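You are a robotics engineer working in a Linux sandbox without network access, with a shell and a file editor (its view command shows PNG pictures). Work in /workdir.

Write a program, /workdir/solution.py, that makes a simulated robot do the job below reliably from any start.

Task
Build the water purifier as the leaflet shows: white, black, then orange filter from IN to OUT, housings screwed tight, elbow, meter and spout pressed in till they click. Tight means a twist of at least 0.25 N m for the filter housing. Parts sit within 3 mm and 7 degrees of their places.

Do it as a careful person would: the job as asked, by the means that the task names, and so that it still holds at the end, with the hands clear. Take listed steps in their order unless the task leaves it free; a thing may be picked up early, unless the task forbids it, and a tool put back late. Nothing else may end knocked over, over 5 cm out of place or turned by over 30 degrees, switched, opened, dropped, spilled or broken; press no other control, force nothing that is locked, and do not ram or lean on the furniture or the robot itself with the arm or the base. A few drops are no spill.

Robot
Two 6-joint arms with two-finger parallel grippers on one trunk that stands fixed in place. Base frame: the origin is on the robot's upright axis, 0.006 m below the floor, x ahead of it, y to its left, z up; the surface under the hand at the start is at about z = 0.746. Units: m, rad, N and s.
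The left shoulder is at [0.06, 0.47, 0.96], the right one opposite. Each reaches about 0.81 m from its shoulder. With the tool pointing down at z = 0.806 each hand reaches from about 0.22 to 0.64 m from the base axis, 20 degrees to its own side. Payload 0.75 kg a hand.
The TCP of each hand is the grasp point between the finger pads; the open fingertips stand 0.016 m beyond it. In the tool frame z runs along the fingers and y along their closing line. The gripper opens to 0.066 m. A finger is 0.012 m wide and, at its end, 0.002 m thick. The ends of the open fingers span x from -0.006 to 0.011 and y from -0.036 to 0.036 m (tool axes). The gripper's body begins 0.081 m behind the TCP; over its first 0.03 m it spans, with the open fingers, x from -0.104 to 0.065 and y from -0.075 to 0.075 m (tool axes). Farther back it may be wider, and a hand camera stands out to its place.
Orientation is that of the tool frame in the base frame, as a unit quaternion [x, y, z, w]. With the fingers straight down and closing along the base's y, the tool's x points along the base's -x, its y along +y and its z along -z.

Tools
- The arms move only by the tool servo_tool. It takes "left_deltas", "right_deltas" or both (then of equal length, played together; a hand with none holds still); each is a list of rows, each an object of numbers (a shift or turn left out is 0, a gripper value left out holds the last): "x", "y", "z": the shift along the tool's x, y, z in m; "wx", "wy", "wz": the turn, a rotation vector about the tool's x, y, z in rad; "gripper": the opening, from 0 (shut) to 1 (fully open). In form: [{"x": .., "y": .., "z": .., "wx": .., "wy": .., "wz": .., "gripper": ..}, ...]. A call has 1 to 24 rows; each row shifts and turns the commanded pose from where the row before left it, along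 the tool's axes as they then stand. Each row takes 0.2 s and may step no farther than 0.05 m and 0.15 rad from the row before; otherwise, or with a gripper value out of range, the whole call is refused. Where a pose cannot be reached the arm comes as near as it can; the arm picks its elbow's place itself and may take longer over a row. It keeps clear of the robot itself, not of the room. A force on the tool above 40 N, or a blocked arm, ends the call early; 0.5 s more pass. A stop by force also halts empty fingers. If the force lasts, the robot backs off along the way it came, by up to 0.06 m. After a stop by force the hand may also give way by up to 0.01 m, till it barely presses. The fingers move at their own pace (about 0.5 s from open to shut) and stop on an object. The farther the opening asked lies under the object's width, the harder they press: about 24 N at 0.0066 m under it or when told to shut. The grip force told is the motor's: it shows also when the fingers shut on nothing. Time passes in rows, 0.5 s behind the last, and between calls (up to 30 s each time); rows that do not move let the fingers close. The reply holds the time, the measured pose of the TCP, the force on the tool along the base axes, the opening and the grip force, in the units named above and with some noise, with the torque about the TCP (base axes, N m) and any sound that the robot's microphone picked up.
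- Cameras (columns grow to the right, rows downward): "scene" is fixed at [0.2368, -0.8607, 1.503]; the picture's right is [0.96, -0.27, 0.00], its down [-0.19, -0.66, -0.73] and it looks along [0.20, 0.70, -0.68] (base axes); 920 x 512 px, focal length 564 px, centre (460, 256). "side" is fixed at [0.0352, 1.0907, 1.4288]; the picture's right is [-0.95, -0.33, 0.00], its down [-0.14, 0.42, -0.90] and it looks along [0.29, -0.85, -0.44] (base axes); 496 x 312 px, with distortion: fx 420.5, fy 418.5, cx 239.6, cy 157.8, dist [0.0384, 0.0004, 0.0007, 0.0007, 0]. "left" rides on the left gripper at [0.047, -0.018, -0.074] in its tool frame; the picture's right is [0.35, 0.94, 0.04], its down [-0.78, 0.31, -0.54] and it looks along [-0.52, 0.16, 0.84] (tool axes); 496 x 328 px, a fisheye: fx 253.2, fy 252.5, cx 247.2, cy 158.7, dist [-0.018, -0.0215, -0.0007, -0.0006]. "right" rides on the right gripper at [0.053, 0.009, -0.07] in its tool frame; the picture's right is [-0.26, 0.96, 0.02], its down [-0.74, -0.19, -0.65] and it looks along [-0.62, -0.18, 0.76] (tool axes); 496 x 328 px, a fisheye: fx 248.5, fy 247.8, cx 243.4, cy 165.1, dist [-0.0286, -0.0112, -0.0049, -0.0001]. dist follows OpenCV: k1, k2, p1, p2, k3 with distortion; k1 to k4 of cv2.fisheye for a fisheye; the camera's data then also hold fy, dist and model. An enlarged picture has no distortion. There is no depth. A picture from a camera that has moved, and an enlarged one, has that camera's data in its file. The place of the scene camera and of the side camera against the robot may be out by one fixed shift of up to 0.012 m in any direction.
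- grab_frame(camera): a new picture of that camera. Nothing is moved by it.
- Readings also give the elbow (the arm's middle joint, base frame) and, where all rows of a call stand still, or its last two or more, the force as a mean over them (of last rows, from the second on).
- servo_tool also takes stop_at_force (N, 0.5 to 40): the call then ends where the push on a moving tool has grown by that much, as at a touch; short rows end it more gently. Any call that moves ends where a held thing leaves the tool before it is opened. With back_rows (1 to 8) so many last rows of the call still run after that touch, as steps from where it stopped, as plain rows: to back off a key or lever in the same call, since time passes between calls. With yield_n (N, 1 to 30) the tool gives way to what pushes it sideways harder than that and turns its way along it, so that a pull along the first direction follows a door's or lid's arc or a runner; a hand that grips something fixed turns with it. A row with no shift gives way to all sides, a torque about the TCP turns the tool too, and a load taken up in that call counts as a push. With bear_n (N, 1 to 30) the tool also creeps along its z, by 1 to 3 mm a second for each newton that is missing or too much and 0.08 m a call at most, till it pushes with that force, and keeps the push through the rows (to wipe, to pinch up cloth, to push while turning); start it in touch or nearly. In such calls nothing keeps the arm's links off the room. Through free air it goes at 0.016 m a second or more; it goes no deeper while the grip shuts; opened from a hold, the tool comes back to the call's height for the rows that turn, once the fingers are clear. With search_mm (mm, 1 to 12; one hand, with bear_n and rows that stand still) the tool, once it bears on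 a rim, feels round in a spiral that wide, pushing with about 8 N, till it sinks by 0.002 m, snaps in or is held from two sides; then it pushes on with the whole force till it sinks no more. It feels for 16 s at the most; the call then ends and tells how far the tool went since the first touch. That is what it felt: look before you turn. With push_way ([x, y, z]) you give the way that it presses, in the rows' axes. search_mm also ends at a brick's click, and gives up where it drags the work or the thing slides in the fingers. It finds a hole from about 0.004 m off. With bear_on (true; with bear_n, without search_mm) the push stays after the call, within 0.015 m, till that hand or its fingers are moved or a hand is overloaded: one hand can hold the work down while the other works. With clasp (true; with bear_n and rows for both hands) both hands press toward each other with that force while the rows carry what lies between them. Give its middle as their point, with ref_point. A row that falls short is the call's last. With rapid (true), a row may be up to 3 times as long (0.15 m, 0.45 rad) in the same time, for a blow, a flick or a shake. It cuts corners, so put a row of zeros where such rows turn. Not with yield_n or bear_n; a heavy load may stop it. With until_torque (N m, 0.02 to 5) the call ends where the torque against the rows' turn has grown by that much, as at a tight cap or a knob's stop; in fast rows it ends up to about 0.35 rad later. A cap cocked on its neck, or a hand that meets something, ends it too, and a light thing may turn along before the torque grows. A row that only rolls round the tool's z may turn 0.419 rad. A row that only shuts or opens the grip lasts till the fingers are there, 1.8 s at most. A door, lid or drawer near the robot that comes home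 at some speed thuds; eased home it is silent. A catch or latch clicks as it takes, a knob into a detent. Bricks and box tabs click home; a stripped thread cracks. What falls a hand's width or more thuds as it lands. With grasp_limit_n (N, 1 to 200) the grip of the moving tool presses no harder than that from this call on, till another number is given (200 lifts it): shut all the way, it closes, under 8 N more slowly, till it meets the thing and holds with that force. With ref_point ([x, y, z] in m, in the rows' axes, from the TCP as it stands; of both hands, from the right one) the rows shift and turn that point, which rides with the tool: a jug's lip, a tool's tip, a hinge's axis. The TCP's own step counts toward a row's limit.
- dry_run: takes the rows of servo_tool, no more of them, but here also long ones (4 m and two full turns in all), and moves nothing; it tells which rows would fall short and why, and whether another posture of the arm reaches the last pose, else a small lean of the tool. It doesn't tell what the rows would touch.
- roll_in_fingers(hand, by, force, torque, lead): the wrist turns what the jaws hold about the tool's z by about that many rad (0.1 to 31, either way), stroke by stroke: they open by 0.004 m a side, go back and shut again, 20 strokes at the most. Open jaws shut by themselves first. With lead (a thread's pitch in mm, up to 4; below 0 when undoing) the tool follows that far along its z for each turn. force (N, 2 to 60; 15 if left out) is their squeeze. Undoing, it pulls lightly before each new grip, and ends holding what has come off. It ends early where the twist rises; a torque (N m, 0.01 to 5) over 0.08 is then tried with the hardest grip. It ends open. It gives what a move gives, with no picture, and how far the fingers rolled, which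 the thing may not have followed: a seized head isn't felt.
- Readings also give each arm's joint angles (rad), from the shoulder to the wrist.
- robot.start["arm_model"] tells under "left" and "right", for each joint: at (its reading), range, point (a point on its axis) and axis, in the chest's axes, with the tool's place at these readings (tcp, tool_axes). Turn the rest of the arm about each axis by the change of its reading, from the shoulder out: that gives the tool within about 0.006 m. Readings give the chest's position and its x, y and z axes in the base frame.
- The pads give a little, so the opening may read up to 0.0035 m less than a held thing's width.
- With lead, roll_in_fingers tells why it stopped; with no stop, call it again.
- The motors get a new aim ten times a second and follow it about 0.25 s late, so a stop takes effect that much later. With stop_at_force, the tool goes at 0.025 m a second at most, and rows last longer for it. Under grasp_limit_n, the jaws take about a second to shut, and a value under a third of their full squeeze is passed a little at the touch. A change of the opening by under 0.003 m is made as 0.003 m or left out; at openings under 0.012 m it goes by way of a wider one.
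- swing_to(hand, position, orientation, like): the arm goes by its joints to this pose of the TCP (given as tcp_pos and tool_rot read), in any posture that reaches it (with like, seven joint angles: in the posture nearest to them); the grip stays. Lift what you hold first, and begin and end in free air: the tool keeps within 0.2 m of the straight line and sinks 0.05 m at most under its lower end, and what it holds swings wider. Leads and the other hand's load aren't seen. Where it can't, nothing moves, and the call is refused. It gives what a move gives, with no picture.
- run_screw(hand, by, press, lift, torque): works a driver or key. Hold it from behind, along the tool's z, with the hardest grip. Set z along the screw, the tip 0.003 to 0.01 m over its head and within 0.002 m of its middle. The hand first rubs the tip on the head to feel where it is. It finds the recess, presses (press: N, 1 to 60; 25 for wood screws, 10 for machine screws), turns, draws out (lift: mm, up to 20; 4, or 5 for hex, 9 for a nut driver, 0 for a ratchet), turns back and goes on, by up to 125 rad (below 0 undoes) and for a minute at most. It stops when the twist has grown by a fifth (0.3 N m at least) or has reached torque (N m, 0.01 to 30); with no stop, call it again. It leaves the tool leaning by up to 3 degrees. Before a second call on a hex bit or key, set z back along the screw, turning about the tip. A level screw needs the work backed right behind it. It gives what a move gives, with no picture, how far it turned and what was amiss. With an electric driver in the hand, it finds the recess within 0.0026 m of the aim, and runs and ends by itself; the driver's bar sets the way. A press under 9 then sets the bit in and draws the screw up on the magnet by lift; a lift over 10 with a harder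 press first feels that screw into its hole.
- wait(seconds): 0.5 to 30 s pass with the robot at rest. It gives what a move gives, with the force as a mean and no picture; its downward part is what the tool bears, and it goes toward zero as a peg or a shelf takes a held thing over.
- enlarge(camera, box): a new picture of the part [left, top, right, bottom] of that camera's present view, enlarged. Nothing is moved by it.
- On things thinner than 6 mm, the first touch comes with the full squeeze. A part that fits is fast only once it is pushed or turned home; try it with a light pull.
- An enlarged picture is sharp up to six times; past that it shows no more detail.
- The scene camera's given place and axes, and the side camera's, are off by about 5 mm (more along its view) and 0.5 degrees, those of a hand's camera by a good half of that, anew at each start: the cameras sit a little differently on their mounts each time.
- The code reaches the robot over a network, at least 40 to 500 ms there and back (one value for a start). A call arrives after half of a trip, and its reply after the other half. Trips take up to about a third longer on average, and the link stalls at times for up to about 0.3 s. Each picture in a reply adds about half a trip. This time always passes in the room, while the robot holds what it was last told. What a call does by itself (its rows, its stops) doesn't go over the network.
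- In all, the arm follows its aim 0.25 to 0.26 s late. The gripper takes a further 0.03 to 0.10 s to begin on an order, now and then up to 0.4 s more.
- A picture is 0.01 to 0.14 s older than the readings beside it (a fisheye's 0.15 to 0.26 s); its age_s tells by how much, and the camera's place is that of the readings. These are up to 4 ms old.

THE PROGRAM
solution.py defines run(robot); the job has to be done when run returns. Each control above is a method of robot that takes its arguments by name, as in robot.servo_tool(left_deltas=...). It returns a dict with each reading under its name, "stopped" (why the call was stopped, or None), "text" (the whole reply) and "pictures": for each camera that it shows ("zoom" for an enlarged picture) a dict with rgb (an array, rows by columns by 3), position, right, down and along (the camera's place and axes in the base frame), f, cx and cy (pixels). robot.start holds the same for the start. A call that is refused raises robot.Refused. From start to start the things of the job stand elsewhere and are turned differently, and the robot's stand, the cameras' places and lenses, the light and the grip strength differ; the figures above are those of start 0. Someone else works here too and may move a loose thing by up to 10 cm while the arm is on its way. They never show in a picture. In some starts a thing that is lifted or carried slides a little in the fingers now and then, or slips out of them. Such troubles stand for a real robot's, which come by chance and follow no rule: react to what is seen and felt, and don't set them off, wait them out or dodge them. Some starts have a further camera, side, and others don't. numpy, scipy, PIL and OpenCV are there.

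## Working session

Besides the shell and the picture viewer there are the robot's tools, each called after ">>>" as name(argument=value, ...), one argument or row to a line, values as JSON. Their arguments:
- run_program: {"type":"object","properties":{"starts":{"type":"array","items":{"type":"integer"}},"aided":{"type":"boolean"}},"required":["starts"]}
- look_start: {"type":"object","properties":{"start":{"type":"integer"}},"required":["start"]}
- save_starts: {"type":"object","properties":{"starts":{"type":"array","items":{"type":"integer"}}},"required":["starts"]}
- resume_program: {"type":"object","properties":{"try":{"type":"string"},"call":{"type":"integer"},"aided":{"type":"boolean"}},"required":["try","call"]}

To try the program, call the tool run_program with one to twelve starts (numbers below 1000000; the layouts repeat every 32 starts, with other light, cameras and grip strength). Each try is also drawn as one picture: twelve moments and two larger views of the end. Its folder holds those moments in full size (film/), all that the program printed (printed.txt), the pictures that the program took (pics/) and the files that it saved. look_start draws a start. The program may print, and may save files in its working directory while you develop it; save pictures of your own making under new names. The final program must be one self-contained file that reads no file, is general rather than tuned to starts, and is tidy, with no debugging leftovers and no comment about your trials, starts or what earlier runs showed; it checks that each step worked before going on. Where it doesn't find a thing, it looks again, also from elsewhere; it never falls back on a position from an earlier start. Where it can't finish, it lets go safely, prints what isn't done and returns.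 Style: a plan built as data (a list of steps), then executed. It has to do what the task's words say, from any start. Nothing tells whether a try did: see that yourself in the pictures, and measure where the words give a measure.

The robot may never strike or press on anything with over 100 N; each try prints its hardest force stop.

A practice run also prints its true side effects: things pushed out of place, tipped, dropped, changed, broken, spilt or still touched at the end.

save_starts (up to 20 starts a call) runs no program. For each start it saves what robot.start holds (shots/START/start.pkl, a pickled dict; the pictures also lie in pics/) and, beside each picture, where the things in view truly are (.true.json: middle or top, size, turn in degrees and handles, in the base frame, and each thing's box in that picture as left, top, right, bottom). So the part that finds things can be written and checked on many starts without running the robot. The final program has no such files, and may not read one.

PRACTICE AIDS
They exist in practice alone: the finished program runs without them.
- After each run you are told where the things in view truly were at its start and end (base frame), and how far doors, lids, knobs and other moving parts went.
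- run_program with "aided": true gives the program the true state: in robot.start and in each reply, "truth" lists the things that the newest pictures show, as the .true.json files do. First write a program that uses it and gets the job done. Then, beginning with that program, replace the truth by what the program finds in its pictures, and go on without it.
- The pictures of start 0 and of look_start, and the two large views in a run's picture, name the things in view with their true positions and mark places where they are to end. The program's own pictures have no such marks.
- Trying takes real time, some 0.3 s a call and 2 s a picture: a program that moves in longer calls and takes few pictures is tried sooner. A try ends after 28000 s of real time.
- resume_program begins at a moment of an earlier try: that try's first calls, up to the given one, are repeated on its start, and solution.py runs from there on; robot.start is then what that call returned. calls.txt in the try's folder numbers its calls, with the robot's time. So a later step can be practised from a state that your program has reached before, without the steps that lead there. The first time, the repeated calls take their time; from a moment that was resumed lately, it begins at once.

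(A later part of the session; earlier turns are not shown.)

```bash
cd /workdir && cat src/i_move.py && cat src/g_cell.py
```

```text
# ------------------------------------------------------------------------------------------------------ moving

def trimmed(trim, aside, most):
    """A sideways correction of the aim, once the hand is found so far aside of its line."""
    return np.clip(trim - unit(aside) * max(norm(aside) - MM, 0), -most, most)


class Mover:
    """Moves the arms, one at a time."""

    def __init__(self, robot):
        self.robot, self.cell, self.random = robot, Cell(robot), np.random.default_rng(0)
        self.parkings = {side: parking(self.cell, arm) for side, arm in self.cell.arms.items()}

    def servo(self, arm, rows, **options):
        """Plays the rows up to their end or a stop; gives the last reply."""
        for first in range(0, len(rows), 24):
            held_at = arm.opening
            reply = self.robot.servo_tool(**{f"{arm.side}_deltas": rows[first:first + 24]}, **options)
            self.cell.read(reply)
            if reply["stopped"]:
                arm.drive.lose_command(arm.joints.read)
            if arm.work and any(sound in str(reply.get("heard")) for sound in ("snap", "click")):
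                arm.work.clicked = True
            if arm.load and (arm.opening < 0.3 * held_at or "left the tool" in (reply["stopped"] or "")):
                thing, arm.load, arm.way_out = arm.load, None, (0, BACKING * Z)
                thing.lose()
                raise Trouble(f"the {thing.name} slipped out of the fingers")
            if reply["stopped"]:
                break
        return reply

    def follow(self, arm, path, push=None, **options):
        """Takes the arm through the postures: in touch and pushing down that hard, or else in free air, where it goes
        back a little along its way if it is held up."""
        before = arm.joints.read
        path = np.clip(path, LOWEST - 0.08, HIGHEST + 0.08) - arm.joints.offsets
        reply = self.servo(arm, arm.drive.rows(before, path, push or 0) + [{}], **options)
        if push is None and (reply["stopped"] or not arm.drive.learn(before, arm.joints.read)):
            passed = np.vstack([before, path[:np.abs(path - arm.joints.read).sum(1).argmin()]])
            self.servo(arm, arm.drive.rows(arm.joints.read, passed[:-3:-1], 0) + [{}])
            raise Trouble(f"something held the {arm.side} arm up")
        return reply

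    def glide(self, arm, hand, push=None):
        """Takes the hand to that frame while its load's foot, or else the hand itself, goes straight."""
        guide = arm.load.local if arm.load else pose()
        path = straight(arm, arm.hand.pose @ guide, hand @ guide, inverse(guide))
        if path is None:
            raise Trouble(f"the {arm.side} arm cannot go straight there")
        return self.follow(arm, path, push)

    def set_opening(self, arm, opening):
        self.servo(arm, [{"gripper": float(np.clip(opening / FULL_OPENING, 0, 1))}])

    def draw(self, arm, start, way, length, step, hardest):
        """Takes the hand out of a tight place, step by step along a line from the start. Where it catches, it eases
        off, is steered back to the line and pulls harder. Gives the start as it had to be aimed at."""
        trim, pull, gone = np.zeros(3), 0, 0
        while gone < length:
            self.glide(arm, shifted(start, (gone + step) * way + trim), -pull)
            moved = (arm.hand.pose - start)[:3, 3]
            before, gone = gone, moved @ way
            trim = trimmed(trim, moved - gone * way, 5 * MM)
            if gone - before < step / 5:
                self.glide(arm, shifted(start, (gone - MM) * way + trim), 0)
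                if pull >= hardest:
                    raise Trouble(f"the {arm.side} hand is caught")
                pull += 6
        return shifted(start, trim)

    def open_to(self, arm, opening):
        """Opens the fingers at least so wide, and tells whether they got there; they give way to what they meet."""
        if arm.opening < opening - 3 * MM:
            self.set_opening(arm, opening)
            if arm.opening < opening - 2 * MM:
                self.set_opening(arm, arm.opening - MM)
                return False
        return True

    def back_off(self, arm):
        """Opens the fingers, unless they carry something, and takes them away from what they were at."""
        if arm.way_out and not arm.load:
            (opening, shift), arm.way_out, start = arm.way_out, None, arm.hand.pose
            self.open_to(arm, opening)
            self.glide(arm, shifted(self.draw(arm, start, unit(shift), 0.018, 0.013, 24), shift), 0)

    def park(self, *arms):
        for arm in arms:
            if np.abs(arm.q - self.parkings[arm.side]).max() > 0.25:
                self.follow(arm, route(self.cell, arm, self.parkings[arm.side], 0.9))

    def park_both(self):
        self.park(*self.cell.arms.values())

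    def travel(self, arm, goal):
        self.park(*(other for other in self.cell.arms.values() if other is not arm))
        self.follow(arm, route(self.cell, arm, goal, 0.7 if arm.load else 0.9))


# ----------------------------------------------------------------------------------------------------- finding

class Finder(Mover):
    """Finds the things, and finds them again."""

    def survey(self):
        """Finds the manifold, aligns the fixed cameras by it, and looks through them for all else."""
        cell = self.cell
        if not (cell.manifold.parent or self.locate(cell.manifold)):
            raise Trouble("the manifold was not found")
        self.park_both()
        cell.watch(cell.manifold, cell.fixed_cameras)
        for name in cell.fixed_cameras:
            if len(cell.known) < len(cell.things):
                cell.survey(name, cell.panorama(name))

    def calibrate(self, side):
        """Learns the errors of an arm and of its camera from views of the manifold and of the fingers."""
        cell, arm, good = self.cell, self.cell.arms[side], 0
        point = apply(cell.manifold.pose, np.array([-0.03, 0.04 if side == "left" else -0.04, 0]))
        for i, goal in enumerate(viewpoints(cell, arm, point, 7)):
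            self.set_opening(arm, FULL_OPENING if i % 2 == 0 else 40 * MM)
            self.travel(arm, goal)
            view = cell.panorama(side)
            if i < 4:
                cell.see_fingers(view, arm)
            good += bool(cell.see(view, cell.manifold))
            if good > 3:
                cell.survey(side, view)
        if good < 4:
            raise Trouble(f"the {side} hand's camera did not see the manifold often enough")

    def stations(self, point, count, across=None):
        """Brings the nearer hand's camera to places from which it faces the point; gives its name at each."""
        arm = self.cell.arms[min(HANDS, key=lambda side: norm(SHOULDERS[side] - point))]
        for goal in viewpoints(self.cell, arm, point, count, across):
            self.set_opening(arm, FULL_OPENING)
            self.travel(arm, goal)
            yield arm.side

    def close_views(self, spot, radius, count):
        """Views of the table round the spot through a hand's camera, each with the region to search."""
        point = np.r_[spot[:2], self.cell.table.pose[2, 3]]
        for name in self.stations(point, count):
            yield name, self.cell.photo(name, point, radius + 0.05), (point, radius)

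    def views(self, last_seen):
        """Views that may show a missing thing, the likeliest first; no two rounds of the table are quite alike."""
        if last_seen is not None:
            yield from self.close_views(last_seen, 0.14, 2)
        self.park_both()
        for name in self.cell.fixed_cameras:
            yield name, self.cell.panorama(name), None
        for y, x in itertools.product((0.1, 0.4, -0.15, -0.5), (0.38, 0.65)):
            yield from self.close_views(self.random.uniform(-0.04, 0.04, 2) + (x, y), 0.24, 1)

    def see_in_port(self, thing, local):
        """Tells whether a bent fitting is seen near that pose on the manifold. One view may mistake its turn, so it is
        looked at from five sides, and the median of what they tell is taken."""
        cell, twists = self.cell, []
        thing.set(cell.manifold, local, PORT_DOUBT)
        self.park_both()
        stations = self.stations(thing.middle, 5 - len(cell.fixed_cameras), thing.pose[:3, 1])
        for name in itertools.chain(cell.fixed_cameras, stations):
            if any(cell.watch(thing, [name], [cell.manifold], 0.08)):
                twists.append(twist_between(local, thing.local))
            thing.set(cell.manifold, local, PORT_DOUBT)
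        if len(twists) > 1:
            thing.set(cell.manifold, nudged(local, np.median(twists, axis=0)), spreads(0.4, np.array([0.5, 0.5, 0.8])))
        return len(twists) > 1

    def see_at(self, thing, base, local):
        """Tells whether the thing is seen near that pose on the base; if not, it counts as lost."""
        cell = self.cell
        thing.set(base, local, rest_doubt(thing.kind, local, 3, 4) if base is cell.table else SEAT_DOUBT)
        near = [side for side in HANDS if norm(cell.cameras[side].pose[:3, 3] - thing.middle) < 0.45]
        if base is cell.table:
            seen = any(cell.watch(thing, near)) or any(cell.watch(thing, cell.fixed_cameras))
        elif thing.kind.round:
            seen = any(cell.watch(thing, near + cell.fixed_cameras, [base], max(0.05, thing.shape.bounds[1] + 0.02)))
        else:
            seen = self.see_in_port(thing, local)
        if not seen:
            thing.lose()
        return seen

    def locate(self, thing, guess=None):
        """Looks for a lost thing at the guess (a base and a pose on it) and in every way that it may rest."""
        cell = self.cell
        for name, view, near in self.views(thing.last_seen):
            if guess:
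                self.see_at(thing, *guess)
            if not thing.parent and thing.name in FITTINGS:
                if not cell.holder.parent:
                    cell.search(name, view, [cell.holder], (-Z,), near)
                cell.search_sockets(name, view, thing)
            if not thing.parent:
                cell.search(name, view, [thing], thing.kind.downs, near, (0, MANIFOLD_HEIGHT))
            if thing.parent:
                return True
        thing.blanks.clear()
        return False

    def find_the_rest(self):
        """Looks from elsewhere for the parts that the first views did not show."""
        cell, views = self.cell, self.views(None)
        while cell.missing and (found := next(views, None)):
            cell.survey(*found[:2], any_face=True)
        cell.mark_ground()

# ---------------------------------------------------------------------------------------------------- the cell

TABLE_HEIGHT = 0.746
SOCKET_DEPTH = 0.016
WORK_AREA = np.array([(0.18, -0.8), (0.95, 0.7)])
ANYWHERE = spreads(np.array([100, 100, 0]), 0)
# How far the table may lie off its place before a camera, as long as nothing has been seen.
FIRST_DOUBT = spreads(20 * Z, 0.8)
SEAT_DOUBT = spreads(np.array([1, 1, 3]), np.array([2, 2, 4]))
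PORT_DOUBT = spreads(np.array([1, 1, 2]), np.array([2.5, 2.5, 9]))
INSERTS, FITTINGS = ("strainer", "restrictor"), ("elbow", "meter", "spout")
FIXTURES = ("manifold", "leaflet", "holder", "rack")
PARTS = ("housing", "housing", "housing", "white filter", "black filter", "orange filter", "ring", "ring", "ring",
         "meter", "plug", "plug", "plug", "elbow", "restrictor", "strainer", "spout")

Sighting = namedtuple("Sighting", "worth fit place twin")


class Thing(Frame):
    """A thing of the job. It has no parent while its place is unknown; its depth is the rise that frees it."""

    def __init__(self, estimate, name):
        super().__init__(estimate, None, pose(), spreads(0, 0))
        self.name, self.depth, self.clicked, self.fitted = name, SOCKET_DEPTH, False, False
        self.last_seen, self.taken_from, self.blanks = None, None, []

    @property
    def kind(self):
        return KINDS[self.name]

    @property
    def shape(self):
        return self.kind.shape

    @property
    def middle(self):
        return apply(self.pose, self.shape.bounds[0])

    @property
    def missed_here(self):
        """Whether it has been sought in vain where it is now thought to be."""
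        return any(norm(blank - self.middle) < 8 * MM for blank in self.blanks)

    def toppled_at(self, place):
        """Whether it is a small round part that is off its foot there; its lean is then hard to see in the fingers."""
        return self.kind.round and self.shape.bounds[1] < 0.035 and place[2, 2] < 0.8

    def loosen_about(self, point, doubt):
        """Adds a doubt whose turns go about a point, which is given in the thing's own frame."""
        arm = lever(-self.local[:3, :3] @ point)
        self.loosen(arm @ doubt @ arm.T)

    def lose(self):
        self.last_seen, self.depth = self.middle, SOCKET_DEPTH
        self.set(None, pose(), spreads(0, 0))


def rest_doubt(kind, place, shift, yaw):
    """The doubt of a thing that rests on a level face, from that of its shift (mm) and of its yaw (degrees)."""
    if abs(place[2, 2]) > 0.99:
        return spreads(np.array([shift, shift, 0.3]), np.array([0.1, 0.1, 0 if kind.round else yaw]))
    tilt = 0.4 if kind.round and abs(place[2, 2]) < 0.1 else 5
    return spreads(np.array([shift, shift, 0.3 * tilt + 0.2]), np.array([tilt, tilt, yaw]))


def in_the_way(screen, screen_place, shape, place):
    """Whether the screen may hide some of the shape from a camera at the origin."""
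    (a, a_radius), (b, b_radius) = screen.bounds, shape.bounds
    a, b = apply(screen_place, a), apply(place, b)
    if norm(a) < a_radius or norm(b) < b_radius:
        return True
    return (norm(a) - a_radius < norm(b) + b_radius
            and angle_between(a, b) < np.arcsin(a_radius / norm(a)) + np.arcsin(b_radius / norm(b)))


class Cell:
    """What is known of the table, the things on it, the cameras and the arms, and the looking that tells it."""

    def __init__(self, robot):
        self.robot, self.estimate = robot, Estimate()
        self.table = Frame(self.estimate, None, pose(TABLE_HEIGHT * Z), spreads(10 * Z, 0))
        self.arms = {side: Arm(self.estimate, side, robot.start) for side in HANDS}
        self.lenses = dict(robot.start["pictures"])
        self.fixed_cameras = [name for name in self.lenses if name not in HANDS]
        self.cameras = {name: Frame(self.estimate, None, picture_pose(self.lenses[name]), spreads(10, 0.6))
                        for name in self.fixed_cameras}
        self.cameras.update({side: arm.camera for side, arm in self.arms.items()})
        self.things = [Thing(self.estimate, name) for name in FIXTURES + PARTS]
        self.manifold, self.leaflet, self.holder, self.rack = self.things[:len(FIXTURES)]
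        self.ground = None

    @property
    def known(self):
        return [thing for thing in self.things if thing.parent]

    @property
    def missing(self):
        return [thing for thing in self.things if not thing.parent and thing.name in PARTS]
< truncated lines 310-358 >
...= np.clip(lens["f"] * np.arctan(radius / norm((x, y, z))), 20, 170)
        picture = self.enlarge(name, pixel - half, pixel + half)
        return picture and View(picture, self.cameras[name])

    def panorama(self, name):
        """A view of all that the camera shows; a fixed camera's is pieced together from enlarged pictures."""
        lens = self.lenses[name]
        size, centre = np.array(lens["rgb"].shape[1::-1]), np.array([lens["cx"], lens["cy"]])
        if name in HANDS:
            return View(self.enlarge(name, size * (0.12, 0.03), size * (0.88, 0.97)), self.cameras[name])
        zoom = int(np.clip(round(1200 / lens["f"]), 2, 3))
        whole = {"rgb": cv2.resize(lens["rgb"], None, fx=zoom, fy=zoom) * 0, "f": zoom * lens["f"],
                 "cx": zoom * centre[0], "cy": zoom * centre[1]}
        for corner in itertools.product(range(zoom), repeat=2):
            tile = self.enlarge(name, size * corner / zoom - 6, size * np.add(corner, 1) / zoom + 6)
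            scale = whole["f"] / tile["f"]
            warp = np.c_[scale * np.eye(2), zoom * centre - 0.5 - scale * (np.array([tile["cx"], tile["cy"]]) - 0.5)]
            cv2.warpAffine(tile["rgb"], warp, whole["rgb"].shape[1::-1], whole["rgb"], cv2.INTER_CUBIC,
                           cv2.BORDER_TRANSPARENT)
        return View(whole, self.cameras[name])

    def screens(self, camera, but=None):
        """The shapes that may hide something from the camera, and their places in its frame."""
        screens = [(stand_shape(), pose())] + [(thing.shape, thing.pose) for thing in self.known if thing is not but]
        screens += [screen for arm in self.arms.values() for screen in arm.screens(camera is arm.camera)]
        back = inverse(camera.pose)
        return [(shape, back @ place) for shape, place in screens]

    def screens_for(self, camera, thing, place):
        return [screen for screen in self.screens(camera, thing) if in_the_way(*screen, thing.shape, place)]

    def showing(self, name, points, but=None):
        """The share of the points that lie open to the camera."""
        lens, points = self.lenses[name], apply(inverse(self.cameras[name].pose), points)
        limits = np.array(lens["rgb"].shape[1::-1]) / 2 / lens["f"]
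        limits = np.tan(limits) if lens.get("model") == "fisheye" else limits
        shown = (np.abs(points[:, :2]) < limits * points[:, 2:]).all(1)
        for screen, place in self.screens(self.cameras[name], but):
            back = inverse(place)
            shown[shown] = ~screen.hides(apply(back, points[shown]), back[:3, 3])
        return shown.mean()

    def see(self, view, thing):
        """Takes in what the view shows of the thing: True if it is there, False if not, None if that can't be told."""
        expected, doubt = self.estimate.doubt(thing, view.camera)
        screens = self.screens_for(view.camera, thing, expected)
        sight = view.sight(thing.shape, expected, screens)
        if sight.weights.sum() < 10 or sight.share < (0.03 if thing is self.manifold else 0.15):
            return None
        twins = thing.kind.twins if thing.parent is self.table else ()
        fit, twin = view.find_any(thing.shape, expected, doubt, screens, twins)
        if convincing(fit):
            thing.hand_over(thing.parent, twin)
            if self.estimate.take_fit(thing, view.camera, fit, 40):
                return True
        return False if sight.share > 0.5 else None

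    def see_fingers(self, view, arm):
        expected, doubt = self.estimate.doubt(arm.hand, view.camera)
        fit = view.find(fingers_shape(round(arm.opening / MM)), expected, doubt)
        return convincing(fit) and self.estimate.take_fit(arm.hand, view.camera, fit, 40)

    def watch(self, thing, cameras, others=(), radius=None):
        """Looks closely at the thing, and at the others beside it; gives the verdicts of the cameras that have one."""
        verdicts = []
        for name in cameras:
            if self.showing(name, apply(thing.pose, thing.shape.edges[::4, :3]), thing) > 0.15:
                view = self.photo(name, thing.middle, radius or thing.shape.bounds[1] + 0.015)
                if view:
                    for other in others:
                        self.see(view, other)
                    verdicts.append(self.see(view, thing))
        return [verdict for verdict in verdicts if verdict is not None]

    def levels(self, spots, highest):
        """How many mm above the table a thing would rest at each of the spots, given in the table's frame."""
        levels = np.zeros(len(spots))
        for base, low, high, height in ((self.rack, (-30, -125), (30, 125), RACK_HEIGHT),
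                                        (self.manifold, (-44, -170), (-16, 170), TAB_HEIGHT),
                                        (self.manifold, (-100, -147), (40, 147), MANIFOLD_HEIGHT)):
            if base.parent and height <= highest:
                local = apply(inverse(base.local), spots)[:, :2] / MM
                levels[((local > low) & (local < high)).all(1)] = height
        return levels

    def cells(self, view, thing, step, near, levels):
        """The spots where the thing might rest in the view, in the table's frame, and their pixels."""
        low, high = WORK_AREA if near is None else np.clip([near[0][:2] - near[1], near[0][:2] + near[1]], *WORK_AREA)
        spots = np.stack(np.meshgrid(*(np.arange(a, b, step) for a, b in zip(low, high)), [0]), -1).reshape(-1, 3)
        spots[:, 2] = np.maximum(self.levels(spots, levels[1]), levels[0]) * MM
        points = apply(inverse(view.camera.pose) @ self.table.pose, spots + min(thing.shape.bounds[1] / 2, 0.03) * Z)
        spots, points = spots[view.shows(points)], points[view.shows(points)]
        pixels = view.project(points)
        if thing.shape.chief_colour and len(spots):
            unlike = (view.layer(thing.shape.chief_colour, 2) < 0.45).astype(np.uint8)
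            apart = cv2.distanceTransform(unlike, cv2.DIST_L2, 3)[tuple((pixels[:, ::-1] / 2).astype(int).T)]
            close = apart < thing.shape.bounds[1] * view.focal / points[:, 2] / 2
            spots, pixels = spots[close], pixels[close]
        return spots, pixels

    def guesses(self, view, thing, down, step, spots, pixels):
        """The poses on the table, with that way down, at which the view looks most like the thing."""
        shape, to_camera = thing.shape, inverse(view.camera.pose) @ self.table.pose
        yaws = np.arange(-45, 46, 5) if thing.name in FIXTURES else np.arange(0, 360, 12)
        rests = np.array([pose(rotation=turn(yaw * DEG * Z)) @ resting(shape, down)
                          for yaw in ((0,) if thing.kind.round and abs(down[2]) == 1 else yaws)])
        scores, choices = np.zeros(len(spots)), np.zeros(len(spots), int)
        patches = np.c_[pixels // (0.16 * view.focal), np.arange(len(spots)) // 30000] @ (1, 1e3, 1e6)
        for patch in np.unique(patches):
            here = np.flatnonzero(patches == patch)
            middle = spots[here].mean(0)
            for i, rest in enumerate(rests):
                sight = view.sight(shape, to_camera @ shifted(rest, middle))
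                if sight.share > 0.4 and shape.chief_colour in (0, *sight.spot_colours):
                    found = view.search(sight, (spots[here] - middle) @ to_camera[:3, :3].T, step, 0.25)
                    choices[here[found > scores[here]]] = i
                    scores[here] = np.maximum(scores[here], found)
        likely, unlikely = np.split(np.argsort(-scores), [2000])
        scores[unlikely] = 0
        middles = apply(to_camera, spots[likely] + apply(rests[0], shape.bounds[0])[2] * Z)
        for screen, place in self.screens(view.camera):
            back = inverse(place)
            scores[likely[screen.hides(apply(back, middles), back[:3, 3], -2 * MM)]] = 0
        best = peaks(spots, scores, min(0.8 * shape.bounds[1], 0.03), 8, 0.08)
        return [shifted(rests[choices[i]], spots[i]) for i in best]

    def ruled_out(self, thing, place):
        """Whether the thing would cut into another at that place on the table, or was twice sought there in vain."""
        points = thing.shape.edges[:, :3]
        points = apply(self.table.pose @ place, points[(points[:, 2] > SOCKET_DEPTH) | (thing.name not in FITTINGS)])
        middle = apply(self.table.pose @ place, thing.shape.bounds[0])
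        return (any((other.shape.distance(apply(inverse(other.pose), points)) < -3 * MM).mean() > 0.05
                    or (other.name == thing.name and norm(other.middle - middle) < 0.02) for other in self.known)
                or sum(norm(blank - middle) < 8 * MM for blank in thing.blanks) > 1)

    def try_place(self, view, thing, place, doubt, reach):
        """The fit of the thing near a place on the table, if it is passable and enough of the thing shows."""
        to_camera = inverse(view.camera.pose) @ self.table.pose
        expected, spun = to_camera @ place, both(to_camera[:3, :3])
        doubt = spun @ (doubt + FIRST_DOUBT * (thing is self.manifold)) @ spun.T
        screens = self.screens_for(view.camera, thing, expected)
        fit, twin = ((view.fit(thing.shape, expected, expected, doubt, screens, reach), pose()) if reach
                     else view.find_any(thing.shape, expected, doubt, screens, thing.kind.twins))
        if fit and fit.seen_share > view.least_share and quality(fit) > 0.33:
            return Sighting(quality(fit) * min(1, 0.4 + fit.seen_share), fit, inverse(to_camera) @ fit.pose, twin)
        return None

    def choose(self, name, view, things, places, doubts, reach):
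        """Puts the things, which are alike, at the places that fit the view best and stand a closer look."""
        things, rough, close = list(things), [], []
        for place, doubt in zip(places, doubts):
            sighting = self.try_place(view, things[0], place, doubt, reach)
            if sighting and not self.ruled_out(things[0], sighting.place):
                rough.append((sighting, place, doubt))
        for sighting, place, doubt in sorted(rough, key=lambda entry: -entry[0].worth)[:len(things) + 5]:
            middle, radius = things[0].shape.bounds
            zoom = self.photo(name, apply(self.table.pose @ sighting.place, middle), radius + 0.015)
            sighting = zoom and self.try_place(zoom, things[0], place, doubt, None)
            if sighting and convincing(fit := sighting.fit) and fit.edge_share > 0.58 and fit.colour_share > 0.25:
                close.append((sighting, place, doubt))
                if sum(entry[0].fit.edge_share > 0.8 for entry in close) >= len(things):
                    break
        for sighting, place, doubt in sorted(close, key=lambda entry: -entry[0].worth):
            if things and not self.ruled_out(things[0], sighting.place):
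                thing = things.pop(0)
                thing.set(self.table, place, doubt + ANYWHERE)
                thing.hand_over(self.table, sighting.twin)
                self.estimate.take_fit(thing, view.camera, sighting.fit, np.inf)

    def search(self, name, view, things, downs, near=None, levels=(0, TAB_HEIGHT)):
        """Looks for the things, which are alike, all over the view or within near, a point and a distance, on what
        lies between the two levels (mm above the table)."""
        thing, (middle, radius) = things[0], things[0].shape.bounds
        step = np.clip(radius / 10, 2 * MM, 9 * MM if thing in (self.manifold, self.leaflet) else 5 * MM)
        cells = self.cells(view, thing, step, near, levels)
        places = [place for down in downs for place in self.guesses(view, thing, down, step, *cells)]
        arms = [lever(-place[:3, :3] @ middle) for place in places]
        shift = 25 if thing is self.manifold else 2 + step / MM
        doubts = [arm @ rest_doubt(thing.kind, place, shift, 6) @ arm.T for arm, place in zip(arms, places)]
        self.choose(name, view, things, places, doubts, step)

    def place_rack(self):
        """The rack lies under the row of rings."""
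        rings = [ring.local[:3, 3] for ring in self.named("ring") if ring.parent is self.table]
        if len(rings) == 3 and not self.rack.parent:
            middle = np.mean(rings, axis=0)
            place = pose(middle * (1, 1, 0), turn((yaw_of(np.linalg.svd(rings - middle)[2][0]) + np.pi / 2) * Z))
            self.rack.set(self.manifold, inverse(self.manifold.local) @ place, spreads(np.array([3, 3, 0]), 2 * Z))
            self.rack.hand_over(self.table)

    def survey(self, name, view, any_face=False):
        """Looks for the things that have no known place, as they are laid out for the job or else on any face.

        A hand's camera is trusted only with what lies near it and mostly open to it."""
        near = None
        if name in HANDS:
            near, view.least_share = (view.camera.pose[:3, 3], 0.33), 0.7
        for kind in dict.fromkeys(("manifold", "leaflet") + PARTS[:-1] + ("holder", "spout")):
            things, downs = [thing for thing in self.named(kind) if not thing.parent], KINDS[kind].downs
            if not things or not (self.manifold.parent or kind == "manifold"):
                continue
            if kind == "ring":
                self.search(name, view, things, downs, near, (RACK_HEIGHT, RACK_HEIGHT))
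                self.place_rack()
            elif kind == "leaflet":
                self.search(name, view, things, downs, (apply(self.manifold.pose, 0.25 * X), 0.2))
            elif kind != "spout":
                self.search(name, view, things, downs if any_face or kind == "elbow" else downs[:1], near)
            else:
                self.search_sockets(name, view, things[0])

    def search_sockets(self, name, view, fitting):
        """Looks for a fitting in the holder and in the ports, but for the ways in which it would be seen edge-on."""
        to_camera, nowhere = inverse(view.camera.pose) @ self.table.pose, np.zeros((1, 3))
        feet = [apply(self.manifold.local, np.array(top) * MM - SOCKET_DEPTH * Z) for top in PORTS.values()]
        if self.holder.parent:
            feet += [apply(self.holder.local, np.array([0, y, SOCKET_FLOOR]) * MM) for y in HOLDER_SOCKETS]
        places = [pose(foot, turn(yaw * DEG * Z)) for foot in feet for yaw in range(0, 360, 10)]
        places = [place for place in places if abs(unit(inverse(to_camera @ place)[:3, 3])[1]) > 0.4]
        screens = self.screens(view.camera)
        sights = [view.sight(fitting.shape, to_camera @ place, screens) for place in places]
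        scores = [view.search(sight, nowhere, 4 * MM)[0] * (sight.share > 0.3) for sight in sights]
        places = [places[i] for i in np.argsort(scores)[::-1][:8]]
        doubt = spreads(np.array([1.5, 1.5, 1]), np.array([2, 2, 8]))
        self.choose(name, view, [fitting], places, [doubt] * len(places), 4 * MM)


def convincing(fit):
    return fit is not None and fit.edge_share > 0.5 and quality(fit) > 0.42
```

```bash
cd /workdir && cat tools/dev.py && cat exp/full.py && cat tools/gauge.py tools/snaps.py tools/ed.py
```

```text
# ---- development wrapper (not part of the final program)
import os, sys, time, pickle, types, traceback, resource, io, re
np.set_printoptions(precision=1, suppress=True, linewidth=220)
DEV = types.SimpleNamespace(log=open('log.txt', 'w', buffering=1), calls=0, t=0.0, pics=0, n=0, data=[], last=None, truth=None, words=None)
def dlog(*a): print('%4d %6.1f' % (DEV.calls, DEV.t), *a, file=DEV.log)
class Spy:
    def __init__(s, robot): s._r = robot; s.start = robot.start; s.Refused = robot.Refused
    def __getattr__(s, name):
        if name.startswith('_'): raise AttributeError(name)
        f = getattr(s._r, name)
        def call(**k):
            DEV.calls += 1; r = f(**k); DEV.t = r.get('time', DEV.t); DEV.pics += name == 'enlarge'
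            if 'time' in r: DEV.last = {a: b for a, b in r.items() if a not in ('pictures', 'truth')}
            if r.get('truth'): DEV.truth = r['truth']
            if r.get('stopped'): dlog('STOPPED', r['stopped'])
            if r.get('heard'): dlog('SOUND', r['heard'])
            return r
        return call
def overlay(v, shape, places, screens, text, size=360):
    ss = [v.sight(shape, p, screens) for p in places]; px = np.vstack([s.pixels for s in ss])
    if not len(px): return
    lo, hi = px.min(0), px.max(0); c = (lo + hi) / 2; r = (hi - lo).max() * .6 + 12; k = size / (2 * r); off = size / 2 - k * c
    im = cv2.warpAffine(v.image.clip(0, 255).astype(np.uint8), np.array([[k, 0, off[0]], [0, k, off[1]]]), (size, size), flags=cv2.INTER_CUBIC)
    for s, col in zip(ss, ((0, 255, 255), (255, 0, 255))):
        for x, y in np.round(s.pixels * k + off).astype(int):
            if 0 <= x < size - 1 and 0 <= y < size: im[y, x:x + 2] = col
    cv2.putText(im, text, (2, 12), 0, .42, (255, 255, 0), 1); os.makedirs('fit', exist_ok=True); DEV.n += 1
    cv2.imwrite('fit/%04d_%03d.jpg' % (DEV.calls, DEV.n % 1000), im[..., ::-1], [cv2.IMWRITE_JPEG_QUALITY, 92])
def patch(cls, name):
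    def deco(f):
        old = getattr(cls, name); setattr(cls, name, lambda *a, **k: f(old, *a, **k)); return f
    return deco
def mmdeg(t): return np.r_[t[:3] / MM, t[3:] / DEG]
@patch(View, 'find')
def _(old, v, shape, expected, doubt, screens=()):
    f = old(v, shape, expected, doubt, screens); DEV.fit = (f, shape, expected, screens); return f
@patch(View, 'find_any')
def _(old, v, shape, expected, doubt, screens, twins):
    f, twin = old(v, shape, expected, doubt, screens, twins); DEV.fit = (f, shape, expected @ twin, screens); DEV.twin = twin[:3, :3].trace() < 2; return f, twin
def _seen(cell, v, name, ok):
    cam = [n for n, c in cell.cameras.items() if c is v.camera][0]
    if DEV.fit is None: return
    f, shape, expected, screens = DEV.fit
    t = '%s %s %s%s' % (cam, name, ok, ' TWIN' * (name != 'fingers' and bool(DEV.twin))) + (' e%.2f c%.2f s%.2f' % (f.edge_share, f.colour_share, f.seen_share) if f else '')
    dlog('   see', t, mmdeg(twist_between(expected, f.pose)) if f else '')
    overlay(v, shape, [expected] + ([f.pose] if f else []), screens, '%d ' % DEV.calls + t)
@patch(Cell, 'see')
def _(old, cell, v, thing):
    DEV.fit = None; ok = old(cell, v, thing); _seen(cell, v, thing.name, ok); return ok
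@patch(Cell, 'see_fingers')
def _(old, cell, v, arm):
    DEV.fit = None; ok = old(cell, v, arm); _seen(cell, v, 'fingers', ok); return ok
@patch(Cell, 'search')
def _(old, cell, name, v, things, *a, **k):
    t = time.process_time(); old(cell, name, v, things, *a, **k)
    dlog('  search', name, things[0].name, '%d/%d' % (sum(bool(x.parent) for x in things), len(things)), '%.1fs' % (time.process_time() - t))
@patch(Mover, 'follow')
def _(old, w, arm, path, push=None, **k):
    q0 = arm.joints.read.copy(); off = arm.joints.offsets.copy(); s = arm.side
    try: r = old(w, arm, path, push, **k)
    except Trouble:
        dlog('  FAILMOVE', s, len(path), mmdeg(twist_between(tool_at(s, path[-1]), tool_at(s, arm.q))), 'dq', (arm.q - path[-1]) * 1e3, 'q', np.round(path[-1], 2).tolist(), 'F', DEV.last[s + '_contact_force']); raise
    dlog('  move', s, len(path), 'err', mmdeg(twist_between(tool_at(s, path[-1]), tool_at(s, arm.q))), 'F', np.array(r[s + '_contact_force']), 'T', r[s + '_wrist_torque'], 'op %.1f' % (arm.opening / MM), '' if push is None else 'push %s' % push)
    DEV.data.append(dict(call=DEV.calls, side=s, q0=q0, path=path - off, q=arm.joints.read.copy(), cmd=arm.drive.command.copy(), push=push, F=r[s + '_contact_force'], T=r[s + '_wrist_torque'], load=arm.load and arm.load.name))
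    return r
class _P(pickle.Pickler):
    def persistent_id(s, o):
        if isinstance(o, Spy): return 'robot'
        if isinstance(o, type) and globals().get(o.__name__) is o and o.__module__ == Cell.__module__: return o.__name__
class _U(pickle.Unpickler):
    def persistent_load(s, p): return s.robot if p == 'robot' else globals()[p]
def dump(worker, tag):
    lenses = worker.cell.lenses; worker.cell.lenses = {n: {**c, 'rgb': c['rgb'].shape} for n, c in lenses.items()}
    os.makedirs('state', exist_ok=True)
    with open('state/%s.pkl' % tag, 'wb') as f: _P(f).dump((worker, DEV.calls, DEV.last))
    worker.cell.lenses = lenses
def undump(path, robot=None):
    u = _U(open(path, 'rb')); u.robot = robot; worker, DEV.calls, DEV.last = u.load()
    worker.cell.lenses = {n: {**c, 'rgb': np.zeros(c['rgb'], np.uint8)} for n, c in worker.cell.lenses.items()}
    return worker
def finish():
    pickle.dump(DEV.data, open('moves.pkl', 'wb'))
    s = 'calls %d pics %d sim %.0fs cpu %.0fs mem %dMB' % (DEV.calls, DEV.pics, DEV.t, time.process_time(), resource.getrusage(0).ru_maxrss / 1024); dlog(s); print(s)
import fcntl, ctypes
@patch(Cell, 'survey')
def _(old, cell, name, v, **k):
    if name in HANDS: return old(cell, name, v, **k)
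    with open('/tmp/survey%d.lock' % (os.getpid() % 2), 'w') as f:
        fcntl.flock(f, fcntl.LOCK_EX); old(cell, name, v, **k); v.layers.clear(); ctypes.CDLL('libc.so.6').malloc_trim(0)

def P(x,y,z,yaw=0): return pose(np.array([x,y,z])*MM,turn(yaw*DEG*Z))
def rel(c,t):
    p=inverse(c.manifold.pose)@t.pose; return np.r_[p[:3,3]/MM,np.arcsin(p[:2,2].clip(-1,1))/DEG,yaw_of(p[:3,0])/DEG]
def snap(w,tag,point,radius=.06,cams=None):
    os.makedirs('snap',exist_ok=True)
    for name in cams or w.cell.fixed_cameras:
        v=w.cell.photo(name,point,radius)
        if v: cv2.imwrite('snap/%04d_%s_%s.jpg'%(DEV.calls,tag,name),v.image.clip(0,255).astype(np.uint8)[...,::-1])
def tilt_of(h): return np.arccos(np.clip(-h[2,2],-1,1))/DEG
@patch(Trouble,'__init__')
def _(old,e,text): old(e,text); dlog('TROUBLE',text); DEV.troubles.append('%d:%s'%(DEV.calls,text.replace('the ','')[:60]))
DEV.troubles=[]
_next_leg=next_leg
def next_leg(cell,things,goal,*a):
    t=time.process_time(); cost,leg=_next_leg(cell,things,goal,*a)
    dlog('LEG',things[0].name,'%.1f'%cost,'%.1fs'%(time.process_time()-t),*([leg.arm.side,'held' if leg.arm.load else '','tilt %.0f>%.0f'%(tilt_of(leg.thing.pose@leg.hold.frame),tilt_of(leg.stop.pose@leg.hold.frame)),'w%.0f'%(leg.hold.width/MM),'from',leg.thing.middle/MM,'to',leg.stop.local[:3,3]/MM,'yaw %.0f'%(yaw_of(leg.stop.local[:3,0])/DEG),leg.last] if leg else []))
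    return cost,leg
@patch(Mover,'glide')
def _(old,w,arm,hand,push=None):
    r=old(w,arm,hand,push)
    if arm.load and norm((arm.load.pose-w.cell.manifold.pose)[:2,3])<.16: dlog('      at',rel(w.cell,arm.load))
    return r
@patch(Mover,'set_opening')
def _(old,w,arm,o):
    old(w,arm,o)
    if o==0: DEV.shut=arm.opening
@patch(Handler,'close_on')
def _(old,w,leg):
    d=mmdeg(twist_between(pose(),inverse(leg.thing.pose@leg.hold.frame)@leg.arm.hand.pose))
    try: old(w,leg)
    finally: dlog('CLOSED',leg.thing.name,'op %.1f of %.1f'%(DEV.shut/MM,leg.hold.width/MM),d)
@patch(Handler,'see_load')
def _(old,w,arm,*a):
    b=inverse(arm.load.local); r=old(w,arm,*a); dlog('  INHAND',arm.load.name,mmdeg(twist_between(b,inverse(arm.load.local)))); return r
@patch(Finder,'see_at')
def _(old,w,t,*a):
    r=old(w,t,*a); dlog('SEEN',t.name,r,rel(w.cell,t) if t.parent else None); return r
@patch(Builder,'swivel')
def _(old,w,leg,a,b,push=None,**k):
    r,got=old(w,leg,a,b,push,**k)
    if push is not None: dlog('TURN %.0f>%.0f got %.1f'%(a/DEG,b/DEG,got/DEG),leg.arm.side,'tilt %.0f'%tilt_of(leg.arm.hand.pose),'T',r[leg.arm.side+'_wrist_torque'])
    return r,got
@patch(Finder,'locate')
def _(old,w,t,*a):
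    r=old(w,t,*a); dlog('LOCATED',t.name,r,t.last_seen/MM if t.last_seen is not None else None,*([t.middle/MM,t.pose[:3,2]] if r else [])); return r
def loud(action):
    def f(*a):
        try: return action(*a)
        except Trouble: raise
        except Exception as e:
            dlog('EXCEPTION',traceback.format_exc()[-900:]); DEV.troubles.append('%d:EXC %s'%(DEV.calls,str(e)[:80])); raise
    return f
def run_steps(robot,steps,w=None,final=True,first=0):
    w=w or Builder(Spy(robot)); res='DONE'
    try:
        for i,step in enumerate(steps,first):
            dlog('STEP',i,step.words); m=attempt(w,step._replace(action=loud(step.action))); dump(w,'s%d'%i)
            if i==3: dlog('MISSING',[t.name for t in w.cell.things if not t.parent])
            if m: res='FAILED %d %s'%(i,step.words); attempt(w,WITHDRAW); break
    except Exception: res='CRASH '+traceback.format_exc()[-500:]; dump(w,'crash')
    dlog(res); print(res,'|'.join(DEV.troubles)[:600])
    if final: snap(w,'end',apply(w.cell.manifold.pose,np.array([-.03,0,.05])),.19)
    finish(); return w
ATTEMPTS=7
def run(robot):
    run_steps(robot,PLAN)
import sys,glob,re,numpy as np
num=lambda l,k=1:np.array(l.split('[')[k].split(']')[0].replace(',',' ').split(),float)
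w=lambda y:(y+180)%360-180
for f in sorted(glob.glob(f'runs/{sys.argv[1]}_*/log.txt')):
    s='';seen=0
    for l in open(f):
        p=l.split()
        if ' LEG spout' in l and 'held' not in l and len(p)>9: leg=p[4]+p[6][0]+p[8]
        if 'GAUGE' in l and len(p)>6:
            if p[3]=='open': s='%s %s %s h%4.0f | %4.1f |'%(f[14:17],p[0],leg,float(p[-1]),seen)
            s+=' %s %4.1f(%s)'%(p[3][:3],num(l)[5],p[5][2:])
        if 'CLOSED' in l and s: s+=' c%s'%num(l)[:2]
        if 'SEEN spout True' in l:
            seen=w(num(l)[5]-180)
            if s: print(s,'| %4.1f'%seen); s=''
import os,re,sys,numpy as np
num=lambda l,k=1:np.array(l.split('[')[k].split(']')[0].replace(',',' ').split(),float)
part=sys.argv[1]; home={'spout':(-78,-125,180),'elbow':(-78,125,90)}[part]
dy=lambda y:(y-home[2]+180)%360-180
R=[]
for run in sorted(os.listdir('runs')):
    if run[:3]<sys.argv[2] or not os.path.exists(f'runs/{run}/log.txt'): continue
    L=open(f'runs/{run}/log.txt').readlines(); seen=None; cur=None; leg=''
    for i,l in enumerate(L):
        if ' LEG ' in l:
            cur=l.split()[3]
            if cur==part and 'held' not in l and len(l.split())>9: leg=l.split()[4]+' '+' '.join(l.split()[6:10]).replace('tilt ','')
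        if 'SOUND snap' in l and cur==part:
            at=next((num(m) for m in L[i:i+4] if '  at [' in m),None); mv=next((m for m in L[i:i+4] if ' move ' in m),None)
            after=next((num(m) for m in L[i:] if f'SEEN {part} True' in m),None)
            if at is not None and after is not None and seen is not None: R.append((at[2],'%s %3s %4s z%4.1f p%s y %4.1f>%4.1f %s'%(run[:3],run[9:],l.split()[0],at[2],mv.split()[-1],dy(seen[5]),dy(after[5]),leg)))
        if f'SEEN {part} True' in l: seen=num(l)
R=[r[1] for r in (sorted(R) if len(sys.argv)>3 else R)]
print('\n'.join(R))
def sub(f,a,b,n=1):
    f='/workdir/'+f; s=open(f).read(); assert s.count(a)>=1,(f,a); assert n==0 or s.count(a)==1,('many',f,a); open(f,'w').write(s.replace(a,b))
def between(f,a,b,new):
    f='/workdir/'+f; s=open(f).read(); i=s.index(a); j=s.index(b,i+1) if b else len(s); open(f,'w').write(s[:i]+new+s[j:])
SCREW works: clockwise, 4N push, 1080deg from z=11 to z=5 (pitch 2), torque baseline .05-.15, rises ~1.3 Nm/rad; roll stiffness ~9. After until_torque stop command = measured pose (may back-drive) -> finish with small steps. housing opening 57.5-58.2, plug 22.3. Housing order: middle first.
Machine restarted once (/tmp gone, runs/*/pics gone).
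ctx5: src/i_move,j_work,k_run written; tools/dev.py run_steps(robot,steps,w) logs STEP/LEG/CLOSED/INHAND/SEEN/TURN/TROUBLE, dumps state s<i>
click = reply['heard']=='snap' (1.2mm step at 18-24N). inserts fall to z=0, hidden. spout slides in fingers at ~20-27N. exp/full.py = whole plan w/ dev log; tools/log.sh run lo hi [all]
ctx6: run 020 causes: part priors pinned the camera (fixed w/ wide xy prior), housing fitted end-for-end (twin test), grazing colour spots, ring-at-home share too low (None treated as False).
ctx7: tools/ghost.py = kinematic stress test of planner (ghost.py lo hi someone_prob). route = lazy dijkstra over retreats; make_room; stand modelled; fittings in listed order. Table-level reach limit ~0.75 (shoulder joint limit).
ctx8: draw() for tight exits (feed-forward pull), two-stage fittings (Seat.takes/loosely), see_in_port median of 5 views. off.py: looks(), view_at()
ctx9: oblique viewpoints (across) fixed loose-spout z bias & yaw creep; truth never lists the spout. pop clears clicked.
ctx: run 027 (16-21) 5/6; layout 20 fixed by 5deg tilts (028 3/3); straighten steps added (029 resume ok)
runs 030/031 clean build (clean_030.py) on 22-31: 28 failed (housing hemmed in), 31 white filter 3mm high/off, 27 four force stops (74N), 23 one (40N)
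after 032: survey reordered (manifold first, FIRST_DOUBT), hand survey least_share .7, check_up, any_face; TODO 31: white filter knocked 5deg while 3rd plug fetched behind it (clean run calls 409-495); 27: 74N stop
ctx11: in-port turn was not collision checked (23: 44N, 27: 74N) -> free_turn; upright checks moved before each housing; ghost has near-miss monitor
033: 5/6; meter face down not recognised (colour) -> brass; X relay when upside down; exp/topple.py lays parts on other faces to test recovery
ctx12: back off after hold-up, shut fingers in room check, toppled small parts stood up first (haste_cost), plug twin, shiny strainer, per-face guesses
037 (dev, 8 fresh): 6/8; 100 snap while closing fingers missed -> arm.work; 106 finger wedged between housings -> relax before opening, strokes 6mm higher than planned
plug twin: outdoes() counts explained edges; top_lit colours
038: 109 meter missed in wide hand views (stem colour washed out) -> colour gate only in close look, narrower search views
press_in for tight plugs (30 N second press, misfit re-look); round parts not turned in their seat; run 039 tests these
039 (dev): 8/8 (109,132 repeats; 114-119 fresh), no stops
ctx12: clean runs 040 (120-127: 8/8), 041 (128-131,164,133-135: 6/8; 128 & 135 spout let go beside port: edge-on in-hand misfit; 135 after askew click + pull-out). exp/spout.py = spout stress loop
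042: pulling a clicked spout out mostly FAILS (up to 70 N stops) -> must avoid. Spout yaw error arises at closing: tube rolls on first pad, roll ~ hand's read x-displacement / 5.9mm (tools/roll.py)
```

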